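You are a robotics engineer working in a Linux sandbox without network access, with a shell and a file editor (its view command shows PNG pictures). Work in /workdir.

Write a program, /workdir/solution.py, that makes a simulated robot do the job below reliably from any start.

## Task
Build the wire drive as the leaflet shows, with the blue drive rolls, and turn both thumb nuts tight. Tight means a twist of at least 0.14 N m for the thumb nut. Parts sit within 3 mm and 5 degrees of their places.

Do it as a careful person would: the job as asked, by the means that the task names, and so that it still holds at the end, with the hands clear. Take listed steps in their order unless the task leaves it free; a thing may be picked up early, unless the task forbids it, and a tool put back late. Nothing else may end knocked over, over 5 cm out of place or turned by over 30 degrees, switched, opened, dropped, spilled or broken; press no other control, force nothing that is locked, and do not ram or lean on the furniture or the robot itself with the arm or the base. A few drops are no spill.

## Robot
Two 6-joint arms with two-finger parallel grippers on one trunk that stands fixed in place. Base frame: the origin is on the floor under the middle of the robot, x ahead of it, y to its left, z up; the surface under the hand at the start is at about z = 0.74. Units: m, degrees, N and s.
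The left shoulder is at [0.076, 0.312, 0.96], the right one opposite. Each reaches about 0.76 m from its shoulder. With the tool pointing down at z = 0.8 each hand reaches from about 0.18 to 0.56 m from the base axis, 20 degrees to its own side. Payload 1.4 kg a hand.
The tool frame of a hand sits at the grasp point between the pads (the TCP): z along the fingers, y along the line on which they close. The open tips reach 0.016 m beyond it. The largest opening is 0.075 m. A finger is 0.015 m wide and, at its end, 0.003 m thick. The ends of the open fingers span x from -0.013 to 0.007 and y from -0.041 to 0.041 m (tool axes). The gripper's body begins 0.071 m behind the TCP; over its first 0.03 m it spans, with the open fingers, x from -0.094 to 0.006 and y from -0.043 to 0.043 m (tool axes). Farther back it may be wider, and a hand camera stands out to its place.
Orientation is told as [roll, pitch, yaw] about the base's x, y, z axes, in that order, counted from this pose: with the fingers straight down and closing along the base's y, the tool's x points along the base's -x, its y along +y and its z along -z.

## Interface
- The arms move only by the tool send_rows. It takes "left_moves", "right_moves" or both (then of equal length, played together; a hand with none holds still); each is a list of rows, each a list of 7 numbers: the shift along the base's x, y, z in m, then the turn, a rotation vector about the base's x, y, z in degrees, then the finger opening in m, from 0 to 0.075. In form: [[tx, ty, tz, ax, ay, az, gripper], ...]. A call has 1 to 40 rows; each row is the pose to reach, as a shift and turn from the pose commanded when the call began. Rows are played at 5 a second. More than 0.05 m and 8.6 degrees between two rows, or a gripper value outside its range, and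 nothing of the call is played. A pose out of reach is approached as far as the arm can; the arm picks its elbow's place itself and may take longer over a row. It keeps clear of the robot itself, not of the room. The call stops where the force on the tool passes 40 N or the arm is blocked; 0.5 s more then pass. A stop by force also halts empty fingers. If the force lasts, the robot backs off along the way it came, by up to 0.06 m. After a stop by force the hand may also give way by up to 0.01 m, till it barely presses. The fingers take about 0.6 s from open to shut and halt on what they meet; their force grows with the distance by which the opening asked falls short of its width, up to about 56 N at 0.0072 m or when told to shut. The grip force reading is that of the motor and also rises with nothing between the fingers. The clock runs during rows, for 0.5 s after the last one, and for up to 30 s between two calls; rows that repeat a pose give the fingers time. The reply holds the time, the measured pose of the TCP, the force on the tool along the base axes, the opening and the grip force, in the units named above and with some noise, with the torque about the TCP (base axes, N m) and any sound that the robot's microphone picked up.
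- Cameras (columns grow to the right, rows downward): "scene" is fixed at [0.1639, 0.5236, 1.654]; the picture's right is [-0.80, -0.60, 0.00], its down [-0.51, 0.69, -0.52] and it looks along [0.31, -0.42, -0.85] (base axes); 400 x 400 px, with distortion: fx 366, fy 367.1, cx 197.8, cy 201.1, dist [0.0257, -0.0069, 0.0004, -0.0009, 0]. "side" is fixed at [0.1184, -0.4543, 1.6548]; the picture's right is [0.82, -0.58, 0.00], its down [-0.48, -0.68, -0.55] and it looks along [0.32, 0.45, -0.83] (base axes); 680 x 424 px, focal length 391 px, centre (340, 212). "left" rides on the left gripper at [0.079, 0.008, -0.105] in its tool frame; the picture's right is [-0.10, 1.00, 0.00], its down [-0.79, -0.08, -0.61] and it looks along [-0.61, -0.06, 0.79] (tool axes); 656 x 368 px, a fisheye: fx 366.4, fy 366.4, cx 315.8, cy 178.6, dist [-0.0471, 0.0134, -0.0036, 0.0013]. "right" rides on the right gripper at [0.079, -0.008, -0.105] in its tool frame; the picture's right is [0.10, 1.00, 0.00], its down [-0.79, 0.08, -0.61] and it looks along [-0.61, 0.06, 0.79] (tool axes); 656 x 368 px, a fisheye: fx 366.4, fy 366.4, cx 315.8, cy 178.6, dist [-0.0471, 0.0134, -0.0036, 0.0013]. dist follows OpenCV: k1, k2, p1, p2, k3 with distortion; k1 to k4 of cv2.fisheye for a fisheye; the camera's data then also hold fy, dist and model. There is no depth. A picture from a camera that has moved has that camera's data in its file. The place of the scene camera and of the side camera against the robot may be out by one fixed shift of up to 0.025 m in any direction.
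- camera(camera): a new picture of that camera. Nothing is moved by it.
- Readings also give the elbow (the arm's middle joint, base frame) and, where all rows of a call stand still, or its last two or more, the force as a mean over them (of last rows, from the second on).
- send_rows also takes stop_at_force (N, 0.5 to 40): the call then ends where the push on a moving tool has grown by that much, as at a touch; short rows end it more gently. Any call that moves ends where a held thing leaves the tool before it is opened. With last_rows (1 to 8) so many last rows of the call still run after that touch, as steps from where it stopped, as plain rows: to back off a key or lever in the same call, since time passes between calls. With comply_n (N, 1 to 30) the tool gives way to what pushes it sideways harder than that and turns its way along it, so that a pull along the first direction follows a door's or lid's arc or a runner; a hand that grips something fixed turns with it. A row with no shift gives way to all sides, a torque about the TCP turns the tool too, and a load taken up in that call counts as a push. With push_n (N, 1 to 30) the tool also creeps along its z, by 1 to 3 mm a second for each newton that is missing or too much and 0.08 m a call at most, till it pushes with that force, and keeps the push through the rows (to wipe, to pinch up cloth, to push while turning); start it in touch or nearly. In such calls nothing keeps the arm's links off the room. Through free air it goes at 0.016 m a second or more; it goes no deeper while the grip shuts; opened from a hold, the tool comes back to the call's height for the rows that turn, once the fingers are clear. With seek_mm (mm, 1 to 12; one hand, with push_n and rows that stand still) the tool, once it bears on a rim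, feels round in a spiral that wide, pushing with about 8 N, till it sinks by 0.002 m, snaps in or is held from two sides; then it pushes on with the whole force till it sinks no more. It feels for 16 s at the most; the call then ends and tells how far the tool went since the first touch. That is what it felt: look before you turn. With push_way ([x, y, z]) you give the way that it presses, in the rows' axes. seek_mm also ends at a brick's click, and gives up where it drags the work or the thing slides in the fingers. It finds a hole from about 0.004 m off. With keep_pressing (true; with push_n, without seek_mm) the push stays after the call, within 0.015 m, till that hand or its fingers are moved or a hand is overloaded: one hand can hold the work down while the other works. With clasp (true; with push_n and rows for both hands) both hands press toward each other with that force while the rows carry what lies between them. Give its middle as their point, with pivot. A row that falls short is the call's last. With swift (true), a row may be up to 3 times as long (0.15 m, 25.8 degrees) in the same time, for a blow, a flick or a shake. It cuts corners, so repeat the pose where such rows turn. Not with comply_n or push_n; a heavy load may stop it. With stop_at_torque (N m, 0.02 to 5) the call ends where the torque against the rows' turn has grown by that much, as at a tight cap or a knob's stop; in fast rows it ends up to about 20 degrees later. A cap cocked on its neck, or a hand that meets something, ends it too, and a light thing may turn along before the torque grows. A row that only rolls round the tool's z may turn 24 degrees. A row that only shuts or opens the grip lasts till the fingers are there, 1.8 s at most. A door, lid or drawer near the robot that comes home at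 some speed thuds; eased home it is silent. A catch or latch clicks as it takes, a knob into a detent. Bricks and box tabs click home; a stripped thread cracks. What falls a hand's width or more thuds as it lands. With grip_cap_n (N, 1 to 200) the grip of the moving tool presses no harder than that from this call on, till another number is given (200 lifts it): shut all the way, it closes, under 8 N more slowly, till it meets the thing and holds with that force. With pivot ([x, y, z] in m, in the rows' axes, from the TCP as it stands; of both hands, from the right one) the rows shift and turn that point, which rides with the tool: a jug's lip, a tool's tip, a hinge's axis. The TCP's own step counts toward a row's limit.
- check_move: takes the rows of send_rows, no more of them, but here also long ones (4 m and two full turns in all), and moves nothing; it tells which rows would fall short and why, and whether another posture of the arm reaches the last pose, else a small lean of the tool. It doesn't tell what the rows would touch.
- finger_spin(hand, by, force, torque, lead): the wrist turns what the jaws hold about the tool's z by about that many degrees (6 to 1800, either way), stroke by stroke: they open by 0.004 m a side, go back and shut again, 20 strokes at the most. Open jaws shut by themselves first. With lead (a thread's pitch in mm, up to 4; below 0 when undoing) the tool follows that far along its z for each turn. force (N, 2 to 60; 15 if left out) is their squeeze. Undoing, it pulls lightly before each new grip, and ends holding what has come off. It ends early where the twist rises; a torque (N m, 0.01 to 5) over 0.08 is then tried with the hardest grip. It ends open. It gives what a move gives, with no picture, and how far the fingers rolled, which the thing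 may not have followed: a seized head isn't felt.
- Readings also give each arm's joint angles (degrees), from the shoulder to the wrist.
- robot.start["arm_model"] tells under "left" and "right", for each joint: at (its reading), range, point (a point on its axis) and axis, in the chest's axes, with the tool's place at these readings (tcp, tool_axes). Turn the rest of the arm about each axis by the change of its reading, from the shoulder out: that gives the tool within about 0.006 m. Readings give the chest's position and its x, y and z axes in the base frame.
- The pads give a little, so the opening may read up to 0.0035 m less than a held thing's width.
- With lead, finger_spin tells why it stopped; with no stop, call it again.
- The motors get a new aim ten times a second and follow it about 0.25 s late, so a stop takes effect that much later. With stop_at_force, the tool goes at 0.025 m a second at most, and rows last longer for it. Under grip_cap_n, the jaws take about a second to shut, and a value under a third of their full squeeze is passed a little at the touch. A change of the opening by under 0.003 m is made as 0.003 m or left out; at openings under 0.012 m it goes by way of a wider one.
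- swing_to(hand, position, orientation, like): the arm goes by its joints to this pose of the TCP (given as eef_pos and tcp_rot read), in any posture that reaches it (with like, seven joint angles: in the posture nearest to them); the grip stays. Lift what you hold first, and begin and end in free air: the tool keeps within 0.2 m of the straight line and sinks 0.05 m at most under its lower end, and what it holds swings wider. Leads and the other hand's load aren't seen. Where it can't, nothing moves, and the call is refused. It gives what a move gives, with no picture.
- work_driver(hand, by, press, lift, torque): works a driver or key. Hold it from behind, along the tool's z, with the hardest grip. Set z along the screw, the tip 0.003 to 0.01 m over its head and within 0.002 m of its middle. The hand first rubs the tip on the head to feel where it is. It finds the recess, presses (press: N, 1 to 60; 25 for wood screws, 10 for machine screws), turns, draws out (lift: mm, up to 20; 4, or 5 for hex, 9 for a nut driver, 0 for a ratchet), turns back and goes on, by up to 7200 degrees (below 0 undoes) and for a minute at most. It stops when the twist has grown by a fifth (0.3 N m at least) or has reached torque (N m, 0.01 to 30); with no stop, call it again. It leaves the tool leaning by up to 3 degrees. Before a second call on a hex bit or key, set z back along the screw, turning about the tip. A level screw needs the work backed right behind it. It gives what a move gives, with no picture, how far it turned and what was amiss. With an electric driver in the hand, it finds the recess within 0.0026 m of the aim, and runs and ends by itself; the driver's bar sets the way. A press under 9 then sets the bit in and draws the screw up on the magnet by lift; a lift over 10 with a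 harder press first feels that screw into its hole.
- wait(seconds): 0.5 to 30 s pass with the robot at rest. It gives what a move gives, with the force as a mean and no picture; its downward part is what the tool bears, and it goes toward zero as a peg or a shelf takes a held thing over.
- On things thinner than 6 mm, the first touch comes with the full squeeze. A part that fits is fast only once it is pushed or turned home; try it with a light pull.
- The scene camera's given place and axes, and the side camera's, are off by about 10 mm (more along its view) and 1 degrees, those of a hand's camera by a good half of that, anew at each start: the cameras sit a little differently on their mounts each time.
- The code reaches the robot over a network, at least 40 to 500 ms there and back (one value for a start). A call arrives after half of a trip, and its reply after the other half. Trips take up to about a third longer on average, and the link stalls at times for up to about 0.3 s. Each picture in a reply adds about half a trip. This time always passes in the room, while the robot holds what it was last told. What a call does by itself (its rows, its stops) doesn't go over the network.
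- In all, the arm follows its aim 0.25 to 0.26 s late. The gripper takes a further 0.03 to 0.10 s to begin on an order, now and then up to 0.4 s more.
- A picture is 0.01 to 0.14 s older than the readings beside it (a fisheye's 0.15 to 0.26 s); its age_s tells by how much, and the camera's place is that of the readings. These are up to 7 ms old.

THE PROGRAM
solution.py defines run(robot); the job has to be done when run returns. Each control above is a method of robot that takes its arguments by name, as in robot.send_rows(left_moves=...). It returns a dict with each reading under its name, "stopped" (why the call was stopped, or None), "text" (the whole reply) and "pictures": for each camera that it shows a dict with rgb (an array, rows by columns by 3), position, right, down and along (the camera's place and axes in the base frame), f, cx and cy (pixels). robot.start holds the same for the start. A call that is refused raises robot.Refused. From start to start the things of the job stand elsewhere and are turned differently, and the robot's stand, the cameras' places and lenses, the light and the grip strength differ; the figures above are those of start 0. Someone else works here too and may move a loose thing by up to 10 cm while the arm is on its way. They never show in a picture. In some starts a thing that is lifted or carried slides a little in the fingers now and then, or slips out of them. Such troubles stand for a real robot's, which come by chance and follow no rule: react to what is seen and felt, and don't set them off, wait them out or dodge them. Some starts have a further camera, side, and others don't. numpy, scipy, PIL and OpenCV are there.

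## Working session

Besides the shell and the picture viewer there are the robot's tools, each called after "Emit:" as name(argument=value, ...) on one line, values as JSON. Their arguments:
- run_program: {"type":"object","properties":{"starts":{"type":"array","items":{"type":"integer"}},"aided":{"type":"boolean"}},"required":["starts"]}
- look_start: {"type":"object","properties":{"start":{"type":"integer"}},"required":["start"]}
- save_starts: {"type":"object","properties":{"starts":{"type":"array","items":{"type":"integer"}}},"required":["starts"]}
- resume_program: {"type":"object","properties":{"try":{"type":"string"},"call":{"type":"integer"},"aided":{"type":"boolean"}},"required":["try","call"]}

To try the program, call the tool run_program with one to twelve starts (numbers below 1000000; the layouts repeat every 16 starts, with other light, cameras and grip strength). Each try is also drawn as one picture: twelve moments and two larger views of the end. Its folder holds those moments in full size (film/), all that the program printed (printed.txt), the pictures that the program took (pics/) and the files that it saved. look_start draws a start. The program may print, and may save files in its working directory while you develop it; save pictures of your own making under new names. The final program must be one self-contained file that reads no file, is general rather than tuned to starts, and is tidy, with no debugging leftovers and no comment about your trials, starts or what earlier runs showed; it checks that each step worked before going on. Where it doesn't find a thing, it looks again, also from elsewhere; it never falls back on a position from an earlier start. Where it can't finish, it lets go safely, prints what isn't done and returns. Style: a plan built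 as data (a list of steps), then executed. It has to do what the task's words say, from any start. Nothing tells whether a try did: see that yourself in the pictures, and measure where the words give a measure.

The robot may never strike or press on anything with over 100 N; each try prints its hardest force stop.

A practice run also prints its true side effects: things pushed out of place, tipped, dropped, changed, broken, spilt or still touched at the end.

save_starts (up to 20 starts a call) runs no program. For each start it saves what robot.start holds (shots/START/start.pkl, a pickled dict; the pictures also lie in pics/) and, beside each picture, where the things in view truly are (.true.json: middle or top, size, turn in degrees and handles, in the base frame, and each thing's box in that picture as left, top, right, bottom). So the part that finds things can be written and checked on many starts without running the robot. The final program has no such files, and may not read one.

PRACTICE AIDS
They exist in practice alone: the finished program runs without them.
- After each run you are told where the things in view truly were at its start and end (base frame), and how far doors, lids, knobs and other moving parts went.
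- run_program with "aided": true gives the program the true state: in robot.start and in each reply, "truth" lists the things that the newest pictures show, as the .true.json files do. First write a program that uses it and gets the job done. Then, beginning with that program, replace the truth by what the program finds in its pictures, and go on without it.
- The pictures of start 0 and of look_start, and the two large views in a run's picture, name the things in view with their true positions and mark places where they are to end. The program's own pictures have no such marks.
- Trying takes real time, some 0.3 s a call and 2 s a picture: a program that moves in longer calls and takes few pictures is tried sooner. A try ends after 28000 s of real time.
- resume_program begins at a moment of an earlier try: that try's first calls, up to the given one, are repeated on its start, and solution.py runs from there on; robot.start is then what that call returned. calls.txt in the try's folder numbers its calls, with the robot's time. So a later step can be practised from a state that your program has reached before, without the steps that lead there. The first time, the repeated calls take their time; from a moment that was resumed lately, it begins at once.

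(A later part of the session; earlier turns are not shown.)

Emit:
run_program(starts=[240,241,242,243,244,245,246,247,248,249,250,251])

```text
start 240: the program ran to its end; ended at 1541 s after 705 calls; force stops 0; side effects: wd arm1 is still touched; picture: runs/053_start240/film.png
truly, at the start (base frame, m): small gear middle [0.492, 0.259, 0.749], turned -71.0 degrees; large gear middle [0.382, 0.245, 0.75], turned -94.0 degrees; drive roll middle [0.382, -0.064, 0.746], turned -88.0 degrees; left-hand pressure arm middle [0.602, 0.403, 0.761], turned -100.0 degrees; tensioner middle [0.645, -0.115, 0.752], turned -62.0 degrees; large gear middle [0.388, 0.327, 0.75], turned -85.0 degrees; drive roll middle [0.545, -0.284, 0.746], turned -97.0 degrees; right-hand pressure arm middle [0.599, 0.164, 0.761], turned -109.0 degrees; tensioner middle [0.648, -0.207, 0.752], turned -124.0 degrees; middle wire guide middle [0.459, 0.176, 0.757], turned -99.0 degrees; inlet guide middle [0.442, 0.282, 0.757], turned -114.0 degrees; thumb nut middle [0.452, -0.096, 0.747], turned -64.0 degrees; thumb nut middle [0.408, -0.29, 0.747], turned -110.0 degrees; drive roll middle [0.463, -0.215, 0.746], turned -90.0 degrees
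truly, at the end (base frame, m): small gear middle [0.492, 0.259, 0.749], turned -71.0 degrees; large gear middle [0.382, 0.245, 0.75], turned -94.0 degrees; drive roll middle [0.456, 0.028, 0.796], turned -107.0 degrees; left-hand pressure arm middle [0.602, 0.403, 0.761], turned -100.0 degrees; tensioner middle [0.645, -0.115, 0.752], turned -62.0 degrees; large gear middle [0.388, 0.327, 0.75], turned -85.0 degrees; drive roll middle [0.545, -0.284, 0.746], turned -97.0 degrees; right-hand pressure arm middle [0.127, 0.051, 0.164], turned 23.0 degrees; tensioner middle [0.648, -0.207, 0.752], turned -124.0 degrees; middle wire guide middle [0.459, 0.176, 0.757], turned -99.0 degrees; inlet guide middle [0.442, 0.282, 0.757], turned -114.0 degrees; thumb nut middle [0.452, -0.096, 0.747], turned -64.0 degrees; thumb nut middle [0.408, -0.29, 0.747], turned -110.0 degrees; drive roll middle [0.463, -0.215, 0.746], turned -90.0 degrees

start 241: the program ran to its end; ended at 713 s after 258 calls; force stops 0; side effects: none; picture: runs/053_start241/film.png
truly, at the start (base frame, m): small gear middle [0.353, 0.11, 0.749], turned -75.0 degrees; large gear middle [0.493, 0.162, 0.75], turned -62.0 degrees; drive roll middle [0.557, -0.055, 0.746], turned -105.0 degrees; left-hand pressure arm middle [0.543, 0.388, 0.761], turned -70.0 degrees; tensioner middle [0.622, -0.127, 0.752], turned -85.0 degrees; large gear middle [0.333, 0.271, 0.75], turned -79.0 degrees; drive roll middle [0.531, -0.315, 0.746], turned -105.0 degrees; right-hand pressure arm middle [0.599, 0.252, 0.761], turned -116.0 degrees; tensioner middle [0.644, -0.227, 0.752], turned -98.0 degrees; middle wire guide middle [0.529, 0.22, 0.757], turned -75.0 degrees; inlet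 guide middle [0.49, 0.236, 0.757], turned -96.0 degrees; thumb nut middle [0.465, -0.158, 0.747], turned -84.0 degrees; thumb nut middle [0.458, -0.293, 0.747], turned -90.0 degrees; drive roll middle [0.463, -0.215, 0.746], turned -90.0 degrees
truly, at the end (base frame, m): small gear middle [0.353, 0.11, 0.749], turned -75.0 degrees; large gear middle [0.493, 0.162, 0.75], turned -62.0 degrees; drive roll middle [0.557, -0.055, 0.746], turned -105.0 degrees; left-hand pressure arm middle [0.453, 0.171, 0.77], turned 3.0 degrees; tensioner middle [0.622, -0.127, 0.752], turned -85.0 degrees; large gear middle [0.333, 0.271, 0.75], turned -79.0 degrees; drive roll middle [0.531, -0.315, 0.746], turned -105.0 degrees; right-hand pressure arm middle [0.599, 0.252, 0.761], turned -116.0 degrees; tensioner middle [0.644, -0.227, 0.752], turned -98.0 degrees; middle wire guide middle [0.529, 0.22, 0.757], turned -75.0 degrees; inlet guide middle [0.49, 0.236, 0.757], turned -96.0 degrees; thumb nut middle [0.465, -0.158, 0.747], turned -84.0 degrees; thumb nut middle [0.505, 0.085, 0.797], turned -47.0 degrees; drive roll middle [0.463, -0.215, 0.746], turned -90.0 degrees

start 242: the program ran to its end; ended at 516 s after 227 calls; force stops 0; side effects: none; picture: runs/053_start242/film.png
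truly, at the start (base frame, m): small gear middle [0.444, 0.178, 0.749], turned -82.0 degrees; large gear middle [0.371, 0.3, 0.75], turned -94.0 degrees; drive roll middle [0.451, -0.153, 0.746], turned -89.0 degrees; left-hand pressure arm middle [0.547, 0.374, 0.761], turned -92.0 degrees; tensioner middle [0.625, -0.056, 0.752], turned -70.0 degrees; large gear middle [0.415, 0.37, 0.75], turned -81.0 degrees; drive roll middle [0.594, -0.321, 0.746], turned -60.0 degrees; right-hand pressure arm middle [0.625, 0.142, 0.761], turned -124.0 degrees; tensioner middle [0.689, -0.198, 0.752], turned -125.0 degrees; middle wire guide middle [0.547, 0.236, 0.757], turned -75.0 degrees; inlet guide middle [0.46, 0.28, 0.757], turned -115.0 degrees; thumb nut middle [0.622, -0.18, 0.747], turned -80.0 degrees; thumb nut middle [0.43, -0.333, 0.747], turned -88.0 degrees; drive roll middle [0.463, -0.215, 0.746], turned -90.0 degrees; drive roll middle [0.538, -0.14, 0.746], turned -90.0 degrees
truly, at the end (base frame, m): small gear middle [0.444, 0.178, 0.749], turned -82.0 degrees; large gear middle [0.371, 0.3, 0.75], turned -94.0 degrees; drive roll middle [0.451, -0.153, 0.746], turned -89.0 degrees; left-hand pressure arm middle [0.547, 0.374, 0.761], turned -92.0 degrees; tensioner middle [0.625, -0.056, 0.752], turned -70.0 degrees; large gear middle [0.415, 0.37, 0.75], turned -81.0 degrees; drive roll middle [0.594, -0.321, 0.746], turned -60.0 degrees; right-hand pressure arm middle [0.501, 0.087, 0.811], turned -134.0 degrees; tensioner middle [0.689, -0.198, 0.752], turned -125.0 degrees; middle wire guide middle [0.51, 0.03, 0.797], turned -47.0 degrees; inlet guide middle [0.46, 0.28, 0.757], turned -115.0 degrees; thumb nut middle [0.622, -0.18, 0.747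], turned -80.0 degrees; thumb nut middle [0.43, -0.333, 0.747], turned -88.0 degrees; drive roll middle [0.463, -0.215, 0.746], turned -90.0 degrees

start 243: the program ran to its end; ended at 1004 s after 391 calls; force stops 0; side effects: none; picture: runs/053_start243/film.png
truly, at the start (base frame, m): small gear middle [0.518, 0.21, 0.749], turned -113.0 degrees; large gear middle [0.362, 0.165, 0.75], turned -78.0 degrees; drive roll middle [0.401, -0.157, 0.746], turned -84.0 degrees; left-hand pressure arm middle [0.652, 0.414, 0.761], turned -92.0 degrees; tensioner middle [0.635, -0.025, 0.752], turned -106.0 degrees; large gear middle [0.438, 0.281, 0.75], turned -78.0 degrees; drive roll middle [0.542, -0.295, 0.746], turned -71.0 degrees; right-hand pressure arm middle [0.67, 0.272, 0.761], turned -56.0 degrees; tensioner middle [0.636, -0.231, 0.752], turned -117.0 degrees; middle wire guide middle [0.451, 0.172, 0.757], turned -56.0 degrees; inlet guide middle [0.514, 0.34, 0.757], turned -99.0 degrees; thumb nut middle [0.54, -0.189, 0.747], turned -84.0 degrees; thumb nut middle [0.389, -0.221, 0.747], turned -112.0 degrees; drive roll middle [0.463, -0.215, 0.746], turned -90.0 degrees
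truly, at the end (base frame, m): small gear middle [0.518, 0.21, 0.749], turned -113.0 degrees; large gear middle [0.362, 0.165, 0.75], turned -78.0 degrees; drive roll middle [0.401, -0.157, 0.746], turned -84.0 degrees; left-hand pressure arm middle [0.19, -0.014, 0.766], turned -97.0 degrees; tensioner middle [0.635, -0.025, 0.752], turned -106.0 degrees; large gear middle [0.438, 0.281, 0.75], turned -78.0 degrees; drive roll middle [0.542, -0.295, 0.746], turned -71.0 degrees; right-hand pressure arm middle [0.67, 0.272, 0.761], turned -56.0 degrees; tensioner middle [0.636, -0.231, 0.752], turned -117.0 degrees; middle wire guide middle [0.451, 0.172, 0.757], turned -56.0 degrees; inlet guide middle [0.514, 0.099, 0.798], turned 62.0 degrees; thumb nut middle [0.54, -0.189, 0.747], turned -84.0 degrees; thumb nut middle [0.389, -0.221, 0.747], turned -112.0 degrees; drive roll middle [0.463, -0.215, 0.746], turned -90.0 degrees

start 244: the program ran to its end; ended at 658 s after 296 calls; force stops 0; side effects: none; picture: runs/053_start244/film.png
truly, at the start (base frame, m): small gear middle [0.43, 0.12, 0.749], turned -106.0 degrees; large gear middle [0.34, 0.058, 0.75], turned -62.0 degrees; drive roll middle [0.408, -0.238, 0.746], turned -77.0 degrees; left-hand pressure arm middle [0.551, 0.321, 0.761], turned -61.0 degrees; tensioner middle [0.638, -0.255, 0.752], turned -97.0 degrees; large gear middle [0.427, 0.256, 0.75], turned -71.0 degrees; drive roll middle [0.544, -0.402, 0.746], turned -79.0 degrees; right-hand pressure arm middle [0.587, 0.131, 0.761], turned -94.0 degrees; tensioner middle [0.756, -0.253, 0.752], turned -84.0 degrees; middle wire guide middle [0.461, 0.067, 0.757], turned -123.0 degrees; inlet guide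 middle [0.525, 0.202, 0.757], turned -97.0 degrees; thumb nut middle [0.626, -0.35, 0.747], turned -116.0 degrees; thumb nut middle [0.357, -0.331, 0.747], turned -120.0 degrees; drive roll middle [0.463, -0.315, 0.746], turned -90.0 degrees; drive roll middle [0.538, -0.24, 0.746], turned -90.0 degrees
truly, at the end (base frame, m): small gear middle [0.438, 0.132, 0.749], turned -100.0 degrees; large gear middle [0.34, 0.058, 0.75], turned -62.0 degrees; drive roll middle [0.408, -0.238, 0.746], turned -77.0 degrees; left-hand pressure arm middle [0.37, 0.127, 0.76], turned 168.0 degrees; tensioner middle [0.515, 0.008, 0.801], turned -5.0 degrees; large gear middle [0.427, 0.256, 0.75], turned -71.0 degrees; drive roll middle [0.544, -0.402, 0.746], turned -79.0 degrees; right-hand pressure arm middle [0.587, 0.131, 0.761], turned -94.0 degrees; tensioner middle [0.756, -0.253, 0.752], turned -84.0 degrees; middle wire guide middle [0.461, 0.067, 0.757], turned -123.0 degrees; inlet guide middle [0.525, 0.202, 0.757], turned -97.0 degrees; thumb nut middle [0.626, -0.35, 0.747], turned -116.0 degrees; thumb nut middle [0.357, -0.331, 0.747], turned -120.0 degrees; drive roll middle [0.463, -0.315, 0.746], turned -90.0 degrees; drive roll middle [0.538, -0.24, 0.746], turned -90.0 degrees

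start 245: the program ran to its end; ended at 515 s after 231 calls; force stops 0; side effects: none; picture: runs/053_start245/film.png
truly, at the start (base frame, m): small gear middle [0.341, 0.16, 0.749], turned -58.0 degrees; large gear middle [0.487, 0.282, 0.75], turned -93.0 degrees; drive roll middle [0.464, -0.134, 0.746], turned -95.0 degrees; left-hand pressure arm middle [0.59, 0.419, 0.761], turned -86.0 degrees; tensioner middle [0.573, -0.065, 0.752], turned -105.0 degrees; large gear middle [0.494, 0.42, 0.75], turned -119.0 degrees; drive roll middle [0.552, -0.336, 0.746], turned -88.0 degrees; right-hand pressure arm middle [0.605, 0.285, 0.761], turned -89.0 degrees; tensioner middle [0.68, -0.215, 0.752], turned -86.0 degrees; middle wire guide middle [0.511, 0.197, 0.757], turned -103.0 degrees; inlet guide middle [0.568, 0.166, 0.757], turned -52.0 degrees; thumb nut middle [0.642, -0.139, 0.747], turned -72.0 degrees; thumb nut middle [0.393, -0.263, 0.747], turned -70.0 degrees; drive roll middle [0.463, -0.215, 0.746], turned -90.0 degrees
truly, at the end (base frame, m): small gear middle [0.522, 0.056, 0.799], turned -106.0 degrees; large gear middle [0.487, 0.282, 0.75], turned -93.0 degrees; drive roll middle [0.464, -0.134, 0.746], turned -95.0 degrees; left-hand pressure arm middle [0.59, 0.419, 0.761], turned -86.0 degrees; tensioner middle [0.573, -0.065, 0.752], turned -105.0 degrees; large gear middle [0.494, 0.42, 0.75], turned -119.0 degrees; drive roll middle [0.552, -0.336, 0.746], turned -88.0 degrees; right-hand pressure arm middle [0.605, 0.285, 0.761], turned -89.0 degrees; tensioner middle [0.68, -0.215, 0.752], turned -86.0 degrees; middle wire guide middle [0.511, 0.197, 0.757], turned -103.0 degrees; inlet guide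 middle [0.49, 0.055, 0.798], turned -122.0 degrees; thumb nut middle [0.642, -0.139, 0.747], turned -72.0 degrees; thumb nut middle [0.393, -0.263, 0.747], turned -70.0 degrees; drive roll middle [0.463, -0.215, 0.746], turned -90.0 degrees

start 246: the program ran to its end; ended at 559 s after 244 calls; force stops 0; side effects: none; picture: runs/053_start246/film.png
truly, at the start (base frame, m): small gear middle [0.56, 0.218, 0.749], turned -121.0 degrees; large gear middle [0.413, 0.184, 0.75], turned -90.0 degrees; drive roll middle [0.387, -0.036, 0.746], turned -83.0 degrees; left-hand pressure arm middle [0.641, 0.409, 0.761], turned -95.0 degrees; tensioner middle [0.549, -0.066, 0.752], turned -59.0 degrees; large gear middle [0.366, 0.33, 0.75], turned -99.0 degrees; drive roll middle [0.563, -0.305, 0.746], turned -102.0 degrees; right-hand pressure arm middle [0.637, 0.155, 0.761], turned -64.0 degrees; tensioner middle [0.629, -0.21, 0.752], turned -69.0 degrees; middle wire guide middle [0.506, 0.238, 0.757], turned -92.0 degrees; inlet guide middle [0.506, 0.181, 0.757], turned -68.0 degrees; thumb nut middle [0.524, -0.242, 0.747], turned -69.0 degrees; thumb nut middle [0.401, -0.165, 0.747], turned -111.0 degrees; drive roll middle [0.463, -0.215, 0.746], turned -90.0 degrees; drive roll middle [0.538, -0.14, 0.746], turned -90.0 degrees
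truly, at the end (base frame, m): small gear middle [0.56, 0.218, 0.749], turned -121.0 degrees; large gear middle [0.413, 0.177, 0.75], turned -101.0 degrees; drive roll middle [0.387, -0.036, 0.746], turned -83.0 degrees; left-hand pressure arm middle [0.641, 0.409, 0.761], turned -95.0 degrees; tensioner middle [0.549, -0.066, 0.752], turned -59.0 degrees; large gear middle [0.366, 0.33, 0.75], turned -99.0 degrees; drive roll middle [0.563, -0.305, 0.746], turned -102.0 degrees; right-hand pressure arm middle [0.637, 0.155, 0.761], turned -64.0 degrees; tensioner middle [0.629, -0.21, 0.752], turned -69.0 degrees; middle wire guide middle [0.506, 0.238, 0.757], turned -92.0 degrees; inlet guide middle [0.53, 0.081, 0.798], turned -83.0 degrees; thumb nut middle [0.524, -0.242, 0.747], turned -69.0 degrees; thumb nut middle [0.401, -0.165, 0.747], turned -111.0 degrees; drive roll middle [0.463, -0.215, 0.746], turned -90.0 degrees

start 247: the program ran to its end; ended at 492 s after 222 calls; force stops 0; side effects: none; picture: runs/053_start247/film.png
truly, at the start (base frame, m): small gear middle [0.339, 0.107, 0.749], turned -107.0 degrees; large gear middle [0.373, 0.215, 0.75], turned -77.0 degrees; drive roll middle [0.376, -0.128, 0.746], turned -123.0 degrees; left-hand pressure arm middle [0.63, 0.424, 0.761], turned -86.0 degrees; tensioner middle [0.645, -0.131, 0.752], turned -91.0 degrees; large gear middle [0.462, 0.374, 0.75], turned -87.0 degrees; drive roll middle [0.533, -0.338, 0.746], turned -84.0 degrees; right-hand pressure arm middle [0.661, 0.169, 0.761], turned -79.0 degrees; tensioner middle [0.694, -0.255, 0.752], turned -115.0 degrees; middle wire guide middle [0.525, 0.2, 0.757], turned -106.0 degrees; inlet guide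 middle [0.42, 0.277, 0.757], turned -90.0 degrees; thumb nut middle [0.517, -0.194, 0.747], turned -116.0 degrees; thumb nut middle [0.337, -0.28, 0.747], turned -121.0 degrees; drive roll middle [0.463, -0.215, 0.746], turned -90.0 degrees
truly, at the end (base frame, m): small gear middle [0.339, 0.107, 0.749], turned -107.0 degrees; large gear middle [0.373, 0.215, 0.75], turned -77.0 degrees; drive roll middle [0.487, 0.12, 0.796], turned -123.0 degrees; left-hand pressure arm middle [0.63, 0.424, 0.761], turned -86.0 degrees; tensioner middle [0.645, -0.131, 0.752], turned -91.0 degrees; large gear middle [0.462, 0.374, 0.75], turned -87.0 degrees; drive roll middle [0.533, -0.338, 0.746], turned -84.0 degrees; right-hand pressure arm middle [0.661, 0.169, 0.761], turned -79.0 degrees; tensioner middle [0.694, -0.255, 0.752], turned -115.0 degrees; middle wire guide middle [0.511, 0.022, 0.797], turned 40.0 degrees; inlet guide middle [0.42, 0.277, 0.757], turned -90.0 degrees; thumb nut middle [0.517, -0.194, 0.747], turned -116.0 degrees; thumb nut middle [0.337, -0.28, 0.747], turned -121.0 degrees; drive roll middle [0.463, -0.215, 0.746], turned -90.0 degrees

start 248: the program ran to its end; ended at 626 s after 246 calls; force stops 0; side effects: wd guide is still touched; picture: runs/053_start248/film.png
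truly, at the start (base frame, m): small gear middle [0.449, -0.149, 0.749], turned -158.0 degrees; large gear middle [0.396, -0.111, 0.75], turned -114.0 degrees; drive roll middle [0.24, -0.327, 0.746], turned -121.0 degrees; left-hand pressure arm middle [0.659, -0.134, 0.761], turned -134.0 degrees; tensioner middle [0.348, -0.458, 0.752], turned -153.0 degrees; large gear middle [0.579, -0.104, 0.75], turned -118.0 degrees; drive roll middle [0.218, -0.618, 0.746], turned -137.0 degrees; right-hand pressure arm middle [0.605, -0.246, 0.761], turned -137.0 degrees; tensioner middle [0.35, -0.579, 0.752], turned -160.0 degrees; middle wire guide middle [0.51, -0.264, 0.757], turned -131.0 degrees; inlet guide middle [0.499, -0.183, 0.757], turned -115.0 degrees; thumb nut middle [0.258, -0.41, 0.747], turned -165.0 degrees; thumb nut middle [0.099, -0.488, 0.747], turned -139.0 degrees; drive roll middle [0.281, -0.479, 0.746], turned -135.0 degrees; drive roll middle [0.175, -0.479, 0.746], turned -135.0 degrees; leaflet middle [0.63, -0.452, 0.873], turned -137.0 degrees
truly, at the end (base frame, m): small gear middle [0.449, -0.149, 0.749], turned -158.0 degrees; large gear middle [0.396, -0.111, 0.75], turned -114.0 degrees; drive roll middle [0.24, -0.327, 0.746], turned -121.0 degrees; left-hand pressure arm middle [0.659, -0.134, 0.761], turned -134.0 degrees; tensioner middle [0.348, -0.458, 0.752], turned -153.0 degrees; large gear middle [0.579, -0.104, 0.75], turned -118.0 degrees; drive roll middle [0.218, -0.618, 0.746], turned -137.0 degrees; right-hand pressure arm middle [0.605, -0.246, 0.761], turned -137.0 degrees; tensioner middle [0.35, -0.579, 0.752], turned -160.0 degrees; middle wire guide middle [0.18, -0.08, 0.784], turned -168.0 degrees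; inlet guide middle [0.499, -0.183, 0.757], turned -115.0 degrees; thumb nut middle [0.258, -0.41, 0.747], turned -165.0 degrees; drive roll middle [0.175, -0.479, 0.746], turned -135.0 degrees; drive roll middle [0.281, -0.479, 0.746], turned -135.0 degrees

start 249: the program ran to its end; ended at 705 s after 324 calls; force stops 0; side effects: none; picture: runs/053_start249/film.png
truly, at the start (base frame, m): small gear middle [0.357, 0.128, 0.749], turned -100.0 degrees; large gear middle [0.408, 0.274, 0.75], turned -83.0 degrees; drive roll middle [0.467, -0.141, 0.746], turned -114.0 degrees; left-hand pressure arm middle [0.579, 0.417, 0.761], turned -83.0 degrees; tensioner middle [0.567, -0.063, 0.752], turned -68.0 degrees; large gear middle [0.437, 0.41, 0.75], turned -82.0 degrees; drive roll middle [0.405, -0.213, 0.746], turned -97.0 degrees; right-hand pressure arm middle [0.639, 0.296, 0.761], turned -124.0 degrees; tensioner middle [0.549, -0.288, 0.752], turned -71.0 degrees; middle wire guide middle [0.572, 0.207, 0.757], turned -118.0 degrees; inlet guide middle [0.418, 0.194, 0.757], turned -127.0 degrees; thumb nut middle [0.674, -0.126, 0.747], turned -72.0 degrees; thumb nut middle [0.371, -0.283, 0.747], turned -110.0 degrees; drive roll middle [0.463, -0.215, 0.746], turned -90.0 degrees; drive roll middle [0.538, -0.14, 0.746], turned -90.0 degrees
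truly, at the end (base frame, m): small gear middle [0.331, 0.075, 0.751], turned 100.0 degrees; large gear middle [0.408, 0.274, 0.75], turned -83.0 degrees; drive roll middle [0.467, -0.141, 0.746], turned -114.0 degrees; left-hand pressure arm middle [0.579, 0.417, 0.761], turned -83.0 degrees; tensioner middle [0.567, -0.063, 0.752], turned -68.0 degrees; large gear middle [0.437, 0.41, 0.75], turned -82.0 degrees; drive roll middle [0.405, -0.213, 0.746], turned -97.0 degrees; right-hand pressure arm middle [0.639, 0.296, 0.761], turned -124.0 degrees; tensioner middle [0.549, -0.288, 0.752], turned -71.0 degrees; middle wire guide middle [0.572, 0.207, 0.757], turned -118.0 degrees; inlet guide middle [0.533, 0.098, 0.807], turned -93.0 degrees; thumb nut middle [0.674, -0.126, 0.747], turned -72.0 degrees; thumb nut middle [0.371, -0.283, 0.747], turned -110.0 degrees; drive roll middle [0.463, -0.215, 0.746], turned -90.0 degrees

start 250: the program ran to its end; ended at 368 s after 155 calls; force stops 0; side effects: none; picture: runs/053_start250/film.png
truly, at the start (base frame, m): small gear middle [0.484, 0.229, 0.749], turned -109.0 degrees; large gear middle [0.37, 0.191, 0.75], turned -92.0 degrees; drive roll middle [0.465, -0.148, 0.746], turned -80.0 degrees; left-hand pressure arm middle [0.659, 0.372, 0.761], turned -103.0 degrees; tensioner middle [0.59, -0.04, 0.752], turned -82.0 degrees; large gear middle [0.494, 0.39, 0.75], turned -54.0 degrees; drive roll middle [0.519, -0.316, 0.746], turned -111.0 degrees; right-hand pressure arm middle [0.663, 0.201, 0.761], turned -79.0 degrees; tensioner middle [0.635, -0.166, 0.752], turned -79.0 degrees; middle wire guide middle [0.506, 0.184, 0.757], turned -124.0 degrees; inlet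 guide middle [0.42, 0.295, 0.757], turned -60.0 degrees; thumb nut middle [0.482, -0.091, 0.747], turned -73.0 degrees; thumb nut middle [0.362, -0.162, 0.747], turned -129.0 degrees; drive roll middle [0.463, -0.215, 0.746], turned -90.0 degrees
truly, at the end (base frame, m): small gear middle [0.484, 0.229, 0.749], turned -109.0 degrees; large gear middle [0.337, 0.031, 0.76], turned -178.0 degrees; drive roll middle [0.465, -0.148, 0.746], turned -80.0 degrees; left-hand pressure arm middle [0.365, 0.085, 0.761], turned -41.0 degrees; tensioner middle [0.59, -0.04, 0.752], turned -82.0 degrees; large gear middle [0.494, 0.39, 0.75], turned -54.0 degrees; drive roll middle [0.519, -0.316, 0.746], turned -111.0 degrees; right-hand pressure arm middle [0.663, 0.201, 0.761], turned -79.0 degrees; tensioner middle [0.635, -0.166, 0.752], turned -79.0 degrees; middle wire guide middle [0.506, 0.184, 0.757], turned -124.0 degrees; inlet guide middle [0.42, 0.295, 0.757], turned -60.0 degrees; thumb nut middle [0.482, -0.091, 0.747], turned -73.0 degrees; thumb nut middle [0.362, -0.162, 0.747], turned -129.0 degrees; drive roll middle [0.463, -0.215, 0.746], turned -90.0 degrees

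start 251: the program ran to its end; ended at 495 s after 226 calls; force stops 0; side effects: none; picture: runs/053_start251/film.png
truly, at the start (base frame, m): small gear middle [0.541, 0.178, 0.749], turned -126.0 degrees; large gear middle [0.387, 0.162, 0.75], turned -92.0 degrees; drive roll middle [0.4, -0.017, 0.746], turned -118.0 degrees; left-hand pressure arm middle [0.543, 0.421, 0.761], turned -116.0 degrees; tensioner middle [0.597, -0.043, 0.752], turned -56.0 degrees; large gear middle [0.435, 0.382, 0.75], turned -72.0 degrees; drive roll middle [0.554, -0.285, 0.746], turned -95.0 degrees; right-hand pressure arm middle [0.616, 0.254, 0.761], turned -92.0 degrees; tensioner middle [0.638, -0.263, 0.752], turned -90.0 degrees; middle wire guide middle [0.596, 0.173, 0.757], turned -112.0 degrees; inlet guide middle [0.402, 0.233, 0.757], turned -64.0 degrees; thumb nut middle [0.522, -0.228, 0.747], turned -115.0 degrees; thumb nut middle [0.414, -0.203, 0.747], turned -92.0 degrees; drive roll middle [0.463, -0.215, 0.746], turned -90.0 degrees; drive roll middle [0.538, -0.14, 0.746], turned -90.0 degrees
truly, at the end (base frame, m): large gear middle [0.387, 0.162, 0.75], turned -92.0 degrees; drive roll middle [0.4, -0.017, 0.746], turned -118.0 degrees; left-hand pressure arm middle [0.543, 0.421, 0.761], turned -116.0 degrees; tensioner middle [0.597, -0.043, 0.752], turned -56.0 degrees; large gear middle [0.435, 0.382, 0.75], turned -72.0 degrees; drive roll middle [0.554, -0.285, 0.746], turned -95.0 degrees; right-hand pressure arm middle [0.616, 0.254, 0.761], turned -92.0 degrees; tensioner middle [0.495, 0.071, 0.803], turned -98.0 degrees; middle wire guide middle [0.596, 0.173, 0.757], turned -112.0 degrees; inlet guide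 middle [0.402, 0.233, 0.757], turned -64.0 degrees; thumb nut middle [0.522, -0.228, 0.747], turned -115.0 degrees; thumb nut middle [0.494, 0.047, 0.797], turned -7.0 degrees; drive roll middle [0.463, -0.215, 0.746], turned -90.0 degrees
```

```bash
cd /workdir; ls; wc -l src/*.py; for s in 240 241 242 243 244 245 246 247 248 249 250 251; do echo "== $s"; grep -E "WAY|LAID|RIGHTED|TROUBLE|FAILED|DROP|Traceback|Error" runs/053_start$s/out.txt | cut -c1-220; done
```

```text
bak
dev
pics
runs
shots
solution.py
src
start0
tools_list.py
v
    97 src/a_math.py
   126 src/b_shape.py
    47 src/c_hand.py
   124 src/c_parts.py
    92 src/d_kinds.py
   199 src/d_view.py
    77 src/e_chain.py
   246 src/f_arm.py
   196 src/g_find.py
    97 src/h_bench.py
   163 src/i_grips.py
   140 src/i_pinch.py
   219 src/j_scout.py
    61 src/k_plan.py
   451 src/l_job.py
  2335 total
== 240
[78 144s] WAY lay [627. 185.] left 19.21 PINCH [27.7 -2.2 35. ] 23.7 dir [-0.    0.5  -0.87] across -0.00 along -0.87 down [-0.  0. -1.] > [-0. -0. -1.] gap 11 RELAY [374.  87.] lean 0>0
[97 207s] WAY lay [372.  87.] right 10.15 PINCH [61.   0.5 11. ] 10.1 dir [-0.77  0.   -0.64] across 0.00 along -0.64 down [-0. -0. -1.] > [-0.92 -0.16  0.37] gap 11 RELAY [230.  -0.] lean 0>111
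[129 285s] WAY lay [263. -15.] left 3.84 PINCH [61.   0.5 11. ] 10.1 dir [-0.17  0.    0.98] across -0.44 along -0.89 down [-0.01 -0.44  0.9 ] > [-0.47 -0.31  0.83] gap 11 RELAY [270.  45.] lean 154>146
LAID right pressure arm [-0.45 -0.28  0.84] wanted (-0.5, -0.3, 0.8)
[162 365s] WAY right pressure arm [271.  49.] left 11.53 PINCH [61.   0.5 11. ] 10.1 dir [-0.64  0.    0.77] across -0.28 along -0.94 down [-0.45 -0.28  0.84] > [-0.96 -0.28  0.09] gap 11 RELAY [201.  55.] lean 148>95
[192 460s] WAY right pressure arm [201.  58.] right 6.60 PINCH [61.   0.5 11. ] 10.1 dir [-0.64  0.   -0.77] across 0.26 along -0.60 down [-0.96 -0.26  0.02] > [-0.13 -0.02 -0.99] gap 11 RELAY [160.  10.] lean 91>8
TROUBLE no right pressure arm was found
TROUBLE no right pressure arm was found
TROUBLE no right pressure arm was found
TROUBLE no right pressure arm was found
TROUBLE no right pressure arm was found
FAILED tries
[668 1452s] WAY left blue roll [383. -62.] left 0.25 tilt 16 closing 135 2.0 gap 14 
DROP blue drive roll [ 22.28 -43.67  52.87]
== 241
[73 156s] WAY lay [570. 370.] left 14.32 PINCH [-48.    0.5  11. ] 10.1 dir [ 0.5  -0.   -0.87] across 0.01 along -0.87 down [-0.    0.01 -1.  ] > [ 0.96 -0.29 -0.06] gap 11 RELAY [234. -24.] lean 0>87
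[104 262s] WAY lay [238. -23.] right 4.81 PINCH [-61.    0.5  11. ] 10.1 dir [0.64 0.   0.77] across 0.25 along -0.63 down [ 0.97 -0.25  0.  ] > [ 0.08 -0.37  0.93] gap 11 RELAY [236. -34.] lean 90>158
LAID left pressure arm [-0.01 -0.45  0.89] wanted (0, -0.43, 0.9)
[134 349s] WAY left pressure arm [242. -36.] right 13.12 PINCH [-61.    0.5  11. ] 10.1 dir [0.5  0.   0.87] across 0.45 along -0.77 down [-0.01 -0.45  0.89] > [ 0.97 -0.24  0.07] gap 11 RELAY [236.  12.] lean 153>94
[174 491s] WAY left pressure arm [234.   9.] left 4.15 PINCH [-48.    0.5  11. ] 10.1 dir [ 0.5  -0.   -0.87] across -0.25 along -0.49 down [ 0.97 -0.25 -0.  ] > [-0. -0. -1.] gap 11 RELAY [239.   8.] lean 90>0
[191 554s] WAY left pressure arm [241.   7.] left 0.66 tilt 24 closing 90 30.0 gap 14 
RIGHTED left pressure arm 198
DROP left pressure arm [-39.12 -13.04  58.86]
[223 623s] WAY left thumb nut [ 459. -293.] right 1.07 tilt 28 closing 0 3.5 gap 14 
DROP thumb nut [-38.75   1.7   50.87]
== 242
[89 169s] WAY lay [655. 155.] left 18.02 PINCH [27.7 -2.2 35. ] 23.7 dir [-0.    0.5  -0.87] across -0.00 along -0.87 down [-0.  0. -1.] > [-0. -0. -1.] gap 11 RELAY [371. -35.] lean 0>0
[106 229s] WAY lay [369. -34.] right 7.96 PINCH [27.7 -2.2 35. ] 23.7 dir [-0.   -0.34 -0.94] across 0.00 along -0.94 down [-0. -0. -1.] > [ 0.61 -0.78 -0.17] gap 11 RELAY [165.  93.] lean 0>80
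LAID right pressure arm [ 0.73 -0.69 -0.01] wanted (0.72, -0.69, 0)
[135 303s] WAY right pressure arm [178.  84.] right 9.33 PINCH [27.7 -2.2 35. ] 23.7 dir [-0.   -0.64 -0.77] across 0.73 along -0.45 down [ 0.73 -0.69 -0.01] > [-0. -0. -1.] gap 11 RELAY [251.  45.] lean 89>0
[156 365s] WAY right pressure arm [253.  45.] left 3.01 tilt 40 closing 0 30.0 gap 14 
RIGHTED right pressure arm 164
DROP right pressure arm [-57.9   33.45  55.02]
[189 437s] WAY middle guide [547. 234.] left 1.85 tilt 16 closing 90 20.0 gap 14 
DROP middle guide [ 28.42 -16.77  54.43]
== 243
[74 156s] WAY lay [673. 390.] left 11.90 PINCH [-27.7  -2.2  35. ] 23.7 dir [-0.    0.64 -0.77] across 0.00 along -0.77 down [ 0.  0. -1.] > [-0.08  0.94 -0.32] gap 11 RELAY [168. -40.] lean 0>72
TROUBLE no left pressure arm was found
TROUBLE no left pressure arm was found
TROUBLE no left pressure arm was found
FAILED tries
[355 901s] WAY inlet guide [516. 340.] left 4.91 tilt 16 closing 0 20.0 gap 14 
DROP inlet guide [-29.42 -15.49  54.85]
== 244
[78 138s] WAY lay [ 614. -254.] right 5.99 PINCH [ 0.  0. 19.] 16.2 dir [ 0.25  0.43 -0.87] across -0.01 along -0.87 down [-0.    0.01 -1.  ] > [ 0.69  0.16 -0.71] gap 11 RELAY [ 279. -204.] lean 0>45
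[105 220s] WAY lay [ 279. -203.] left 4.99 PINCH [ 0.  0. 19.] 16.2 dir [ 0.38 -0.32 -0.87] across -0.00 along -0.86 down [-0.  0. -1.] > [ 0.73  0.01 -0.68] gap 11 RELAY [309. -58.] lean 0>47
LAID tensioner [ 0.99 -0.11 -0.  ] wanted (1, 0, 0)
[139 300s] WAY left tensioner [314. -61.] left 9.78 PINCH [ 0. 52. 12.] 23.1 dir [ 0.93 -0.17  0.34] across 0.34 along -0.94 down [ 0.99 -0.11 -0.  ] > [ 0.42 -0.1   0.9 ] gap 11 RELAY [283. -52.] lean 90>155
[169 371s] WAY left tensioner [266. -70.] right 11.76 PINCH [ 0. 52. 12.] 23.1 dir [ 0.94  0.   -0.34] across -0.32 along -0.94 down [ 1.   -0.09 -0.02] > [ 0.3  -0.14 -0.94] gap 11 RELAY [244.  30.] lean 89>20
[199 442s] WAY left tensioner [238.  36.] left 9.62 PINCH [0. 0. 5.] 16.2 dir [0.88 0.32 0.34] across -0.37 along -0.87 down [ 1.   -0.03 -0.01] > [0.38 0.05 0.92] gap 11 RELAY [288. -54.] lean 89>157
[226 514s] WAY left tensioner [281. -49.] left 1.29 tilt 24 closing 90 11.0 gap 14 
RIGHTED tensioner 234
DROP tensioner [-57.1   -4.83  54.07]
[262 590s] WAY left pressure arm [586. 308.] left 1.44 tilt 32 closing 90 30.0 gap 14 
DROP left pressure arm [-35.39 -42.32  55.15]
== 245
[78 145s] WAY lay [569. 167.] left 7.95 PINCH [ 0.  0. 25.] 15.5 dir [ 0.77  0.   -0.64] across 0.00 along -0.65 down [ 0. -0. -1.] > [ 0.87  0.36 -0.34] gap 11 RELAY [367. 230.] lean 0>70
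LAID inlet guide [0.01 1.   0.01] wanted (0, 1, 0)
[108 232s] WAY inlet guide [379. 249.] right 10.95 PINCH [ 0.  0. 17.] 33.7 dir [-0.77  0.64  0.  ] across 0.01 along -0.63 down [0.01 1.   0.01] > [-0.99  0.12 -0.05] gap 11 RELAY [272.   4.] lean 91>87
[139 309s] WAY inlet guide [272.   4.] right 2.68 PINCH [ 0.  0. 17.] 15.5 dir [-0.77  0.   -0.64] across -0.00 along -0.77 down [-1.  0.  0.] > [-0.31 -0.1  -0.94] gap 11 RELAY [311. -52.] lean 90>19
[164 373s] WAY inlet guide [314. -50.] left 3.22 tilt 16 closing 0 20.0 gap 14 
RIGHTED inlet guide 172
DROP inlet guide [-12.95  -2.82  51.37]
[197 441s] WAY small gear [342. 158.] left 0.23 tilt 16 closing 330 9.8 gap 14 
DROP small gear [-2.12 -0.52 60.22]
== 246
[83 155s] WAY lay [508. 181.] left 10.59 PINCH [ 0.  0. 17.] 15.5 dir [ 0.34  0.   -0.94] across 0.00 along -0.94 down [ 0. -0. -1.] > [-0.54 -0.01 -0.84] gap 11 RELAY [304. -60.] lean 0>33
[117 255s] WAY lay [303. -56.] right 4.60 PINCH [ 0.  0. 17.] 15.5 dir [-0.98  0.    0.17] across 0.03 along -0.59 down [-0.72  0.03 -0.69] > [-0.7   0.02  0.72] gap 11 RELAY [ 309. -101.] lean 46>136
LAID inlet guide [-0.01 -0.    1.  ] wanted (0, 0, 1)
[146 324s] WAY inlet guide [300. -69.] right 8.16 PINCH [ 0.  0. 17.] 15.5 dir [-0.5   0.    0.87] across -0.00 along -0.87 down [-0.01 -0.    1.  ] > [-1.    0.07  0.07] gap 11 RELAY [ 303. -107.] lean 179>94
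[176 400s] WAY inlet guide [ 299. -110.] right 1.98 PINCH [ 0.  0. 17.] 15.5 dir [-0.87  0.   -0.5 ] across 0.01 along -0.87 down [-1.    0.01  0.  ] > [-0.13 -0.02 -0.99] gap 11 RELAY [304. -13.] lean 90>8
[201 462s] WAY inlet guide [300. -13.] left 3.52 tilt 16 closing 0 20.0 gap 14 
RIGHTED inlet guide 209
DROP inlet guide [-34.66 -16.33  59.39]
[234 529s] WAY left large gear [413. 185.] left 0.23 tilt 16 closing 345 10.2 gap 14 
FAILED2 the left arm stopped short: stopped in row 9 (left hand): the held thing left the tool; the commanded pose is now the measured one
== 247
[82 160s] WAY lay [528. 198.] left 3.87 PINCH [ 0.  0. 17.] 23.7 dir [-0.    0.77 -0.64] across 0.00 along -0.64 down [ 0. -0. -1.] > [-0.    0.97 -0.24] gap 11 RELAY [379. 333.] lean 0>76
LAID middle guide [-0.01  1.   -0.  ] wanted (0, 1, 0)
[113 251s] WAY middle guide [383. 335.] left 4.27 PINCH [ 0.  0. 17.] 23.7 dir [-0.    0.87 -0.5 ] across -0.01 along -0.87 down [-0.01  1.   -0.  ] > [-0.04  0.16 -0.99] gap 11 RELAY [503. 268.] lean 90>9
[148 330s] WAY middle guide [498. 266.] left 1.78 tilt 16 closing 90 20.0 gap 14 
RIGHTED middle guide 161
DROP middle guide [-10.08 -15.35  56.15]
[186 407s] WAY left blue roll [ 379. -131.] left 0.60 tilt 24 closing 300 2.0 gap 14 
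DROP blue drive roll [-69.23 -10.69  54.98]
== 248
[75 161s] WAY lay [ 512. -266.] right 12.03 PINCH [ 0.  0. 17.] 13.8 dir [ 0.  0. -1.] across -0.00 along -1.00 down [ 0. -0. -1.] > [ 0.73  0.01 -0.68] gap 11 RELAY [265. -41.] lean 0>47
[105 259s] WAY lay [263. -53.] right 2.82 PINCH [ 0.  0. 17.] 13.8 dir [ 0.87 -0.    0.5 ] across -0.02 along -0.86 down [ 1.   -0.02 -0.02] > [0.07 0.   1.  ] gap 11 RELAY [350. -24.] lean 89>176
LAID middle guide [ 0. -0.  1.] wanted (0, 0, 1)
[143 367s] WAY middle guide [340. -28.] right 9.97 PINCH [0. 0. 9.] 13.8 dir [ 0.77 -0.    0.64] across -0.00 along -0.64 down [ 0. -0.  1.] > [0.99 0.03 0.16] gap 11 RELAY [ 278. -119.] lean 180>99
[176 458s] WAY middle guide [ 283. -119.] right 7.80 PINCH [ 0.  0. 17.] 33.7 dir [ 1.  0. -0.] across -0.00 along -1.00 down [1.   0.01 0.  ] > [ 1.   -0.02  0.04] gap 11 RELAY [301. -96.] lean 90>92
[205 523s] WAY middle guide [301. -94.] left 3.02 PINCH [ 0.  0. 31.] 13.8 dir [ 0.64 -0.   -0.77] across 0.01 along -0.64 down [1.   0.01 0.  ] > [-0. -0. -1.] gap 11 RELAY [179. -82.] lean 90>0
[227 584s] WAY middle guide [182. -81.] right 1.12 PINCH [ 0.  0. 25.] 13.8 dir [ 0.5  -0.   -0.87] across 0.00 along -0.87 down [-0. -0. -1.] > [-0. -0. -1.] gap 11 RELAY [236. -82.] lean 0>0
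TROUBLE the right arm stopped short: out of reach
TROUBLE the right arm stopped short: out of reach
TROUBLE the right arm stopped short: out of reach
TROUBLE the right arm stopped short: out of reach
TROUBLE the right arm stopped short: out of reach
FAILED tries
TROUBLE the right arm stopped short: out of reach
TROUBLE the right arm stopped short: out of reach
TROUBLE the right arm stopped short: out of reach
FAILED2 tries
== 249
[78 162s] WAY lay [358. 126.] left 6.79 PINCH [ 0.  0. 15.] 18 dir [-0.06 -0.34 -0.94] across 0.00 along -0.94 down [ 0.  0. -1.] > [-0.21 -0.9  -0.37] gap 11 RELAY [351.  63.] lean 0>68
TROUBLE the left arm stopped short: stopped in row 21 (left hand): the held thing left the tool; the commanded pose is now the measured one
[96 233s] WAY lay [356.  72.] left 6.80 PINCH [ 0.  0. 15.] 18 dir [-0.06 -0.34 -0.94] across -0.00 along -0.94 down [-0.  0. -1.] > [-0.21 -0.9  -0.37] gap 11 RELAY [351.  63.] lean 0>68
TROUBLE no small gear was found
TROUBLE no small gear was found
FAILED tries
[289 622s] WAY inlet guide [420. 192.] left 5.07 tilt -8 closing 180 20.0 gap 14 
DROP inlet guide [-45.02  25.85  56.67]
== 250
[78 160s] WAY lay [369. 190.] left 10.94 PINCH [ 0.  0. 16.] 21.3 dir [-0.09 -0.49 -0.87] across -0.00 along -0.87 down [-0. -0. -1.] > [-0.12 -0.98 -0.13] gap 11 RELAY [344.  18.] lean 0>83
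TROUBLE lost
TROUBLE lost
TROUBLE lost
FAILED tries
[118 282s] WAY left pressure arm [672. 341.] left 2.21 tilt 36 closing 90 30.0 gap 14 
DROP left pressure arm [-41.45  13.98  50.91]
== 251
[82 155s] WAY lay [ 418. -202.] right 4.03 PINCH [0. 0. 8.] 26 dir [-0.09 -0.49 -0.87] across 0.00 along -0.87 down [-0. -0. -1.] > [-0.12 -0.98 -0.13] gap 11 RELAY [392. -86.] lean 0>83
LAID thumb nut [-0.01  1.   -0.01] wanted (0, 1, 0)
[111 237s] WAY left thumb nut [378. -98.] right 4.52 PINCH [0. 0. 8.] 26 dir [-0.11  0.63  0.77] across 0.17 along -0.63 down [-0.01  1.   -0.01] > [-0.04  0.26  0.96] gap 11 RELAY [304. -50.] lean 89>165
TROUBLE the thumb nut is not where it was seen
[131 285s] WAY left thumb nut [378. -98.] right 5.10 PINCH [0. 0. 8.] 26 dir [-0.17  0.98 -0.  ] across 0.17 along -0.99 down [-0.01  1.   -0.01] > [-0.14  0.6  -0.79] gap 11 RELAY [382. -92.] lean 89>38
[156 342s] WAY left thumb nut [376. -95.] left 0.21 tilt 16 closing 315 3.5 gap 14 
RIGHTED thumb nut 166
DROP thumb nut [ 14.52 -22.43  52.32]
[191 414s] WAY left tensioner [ 617. -265.] right 2.23 tilt 40 closing 120 11.0 gap 14 
DROP tensioner [ -6.49 -10.15  58.93]
```

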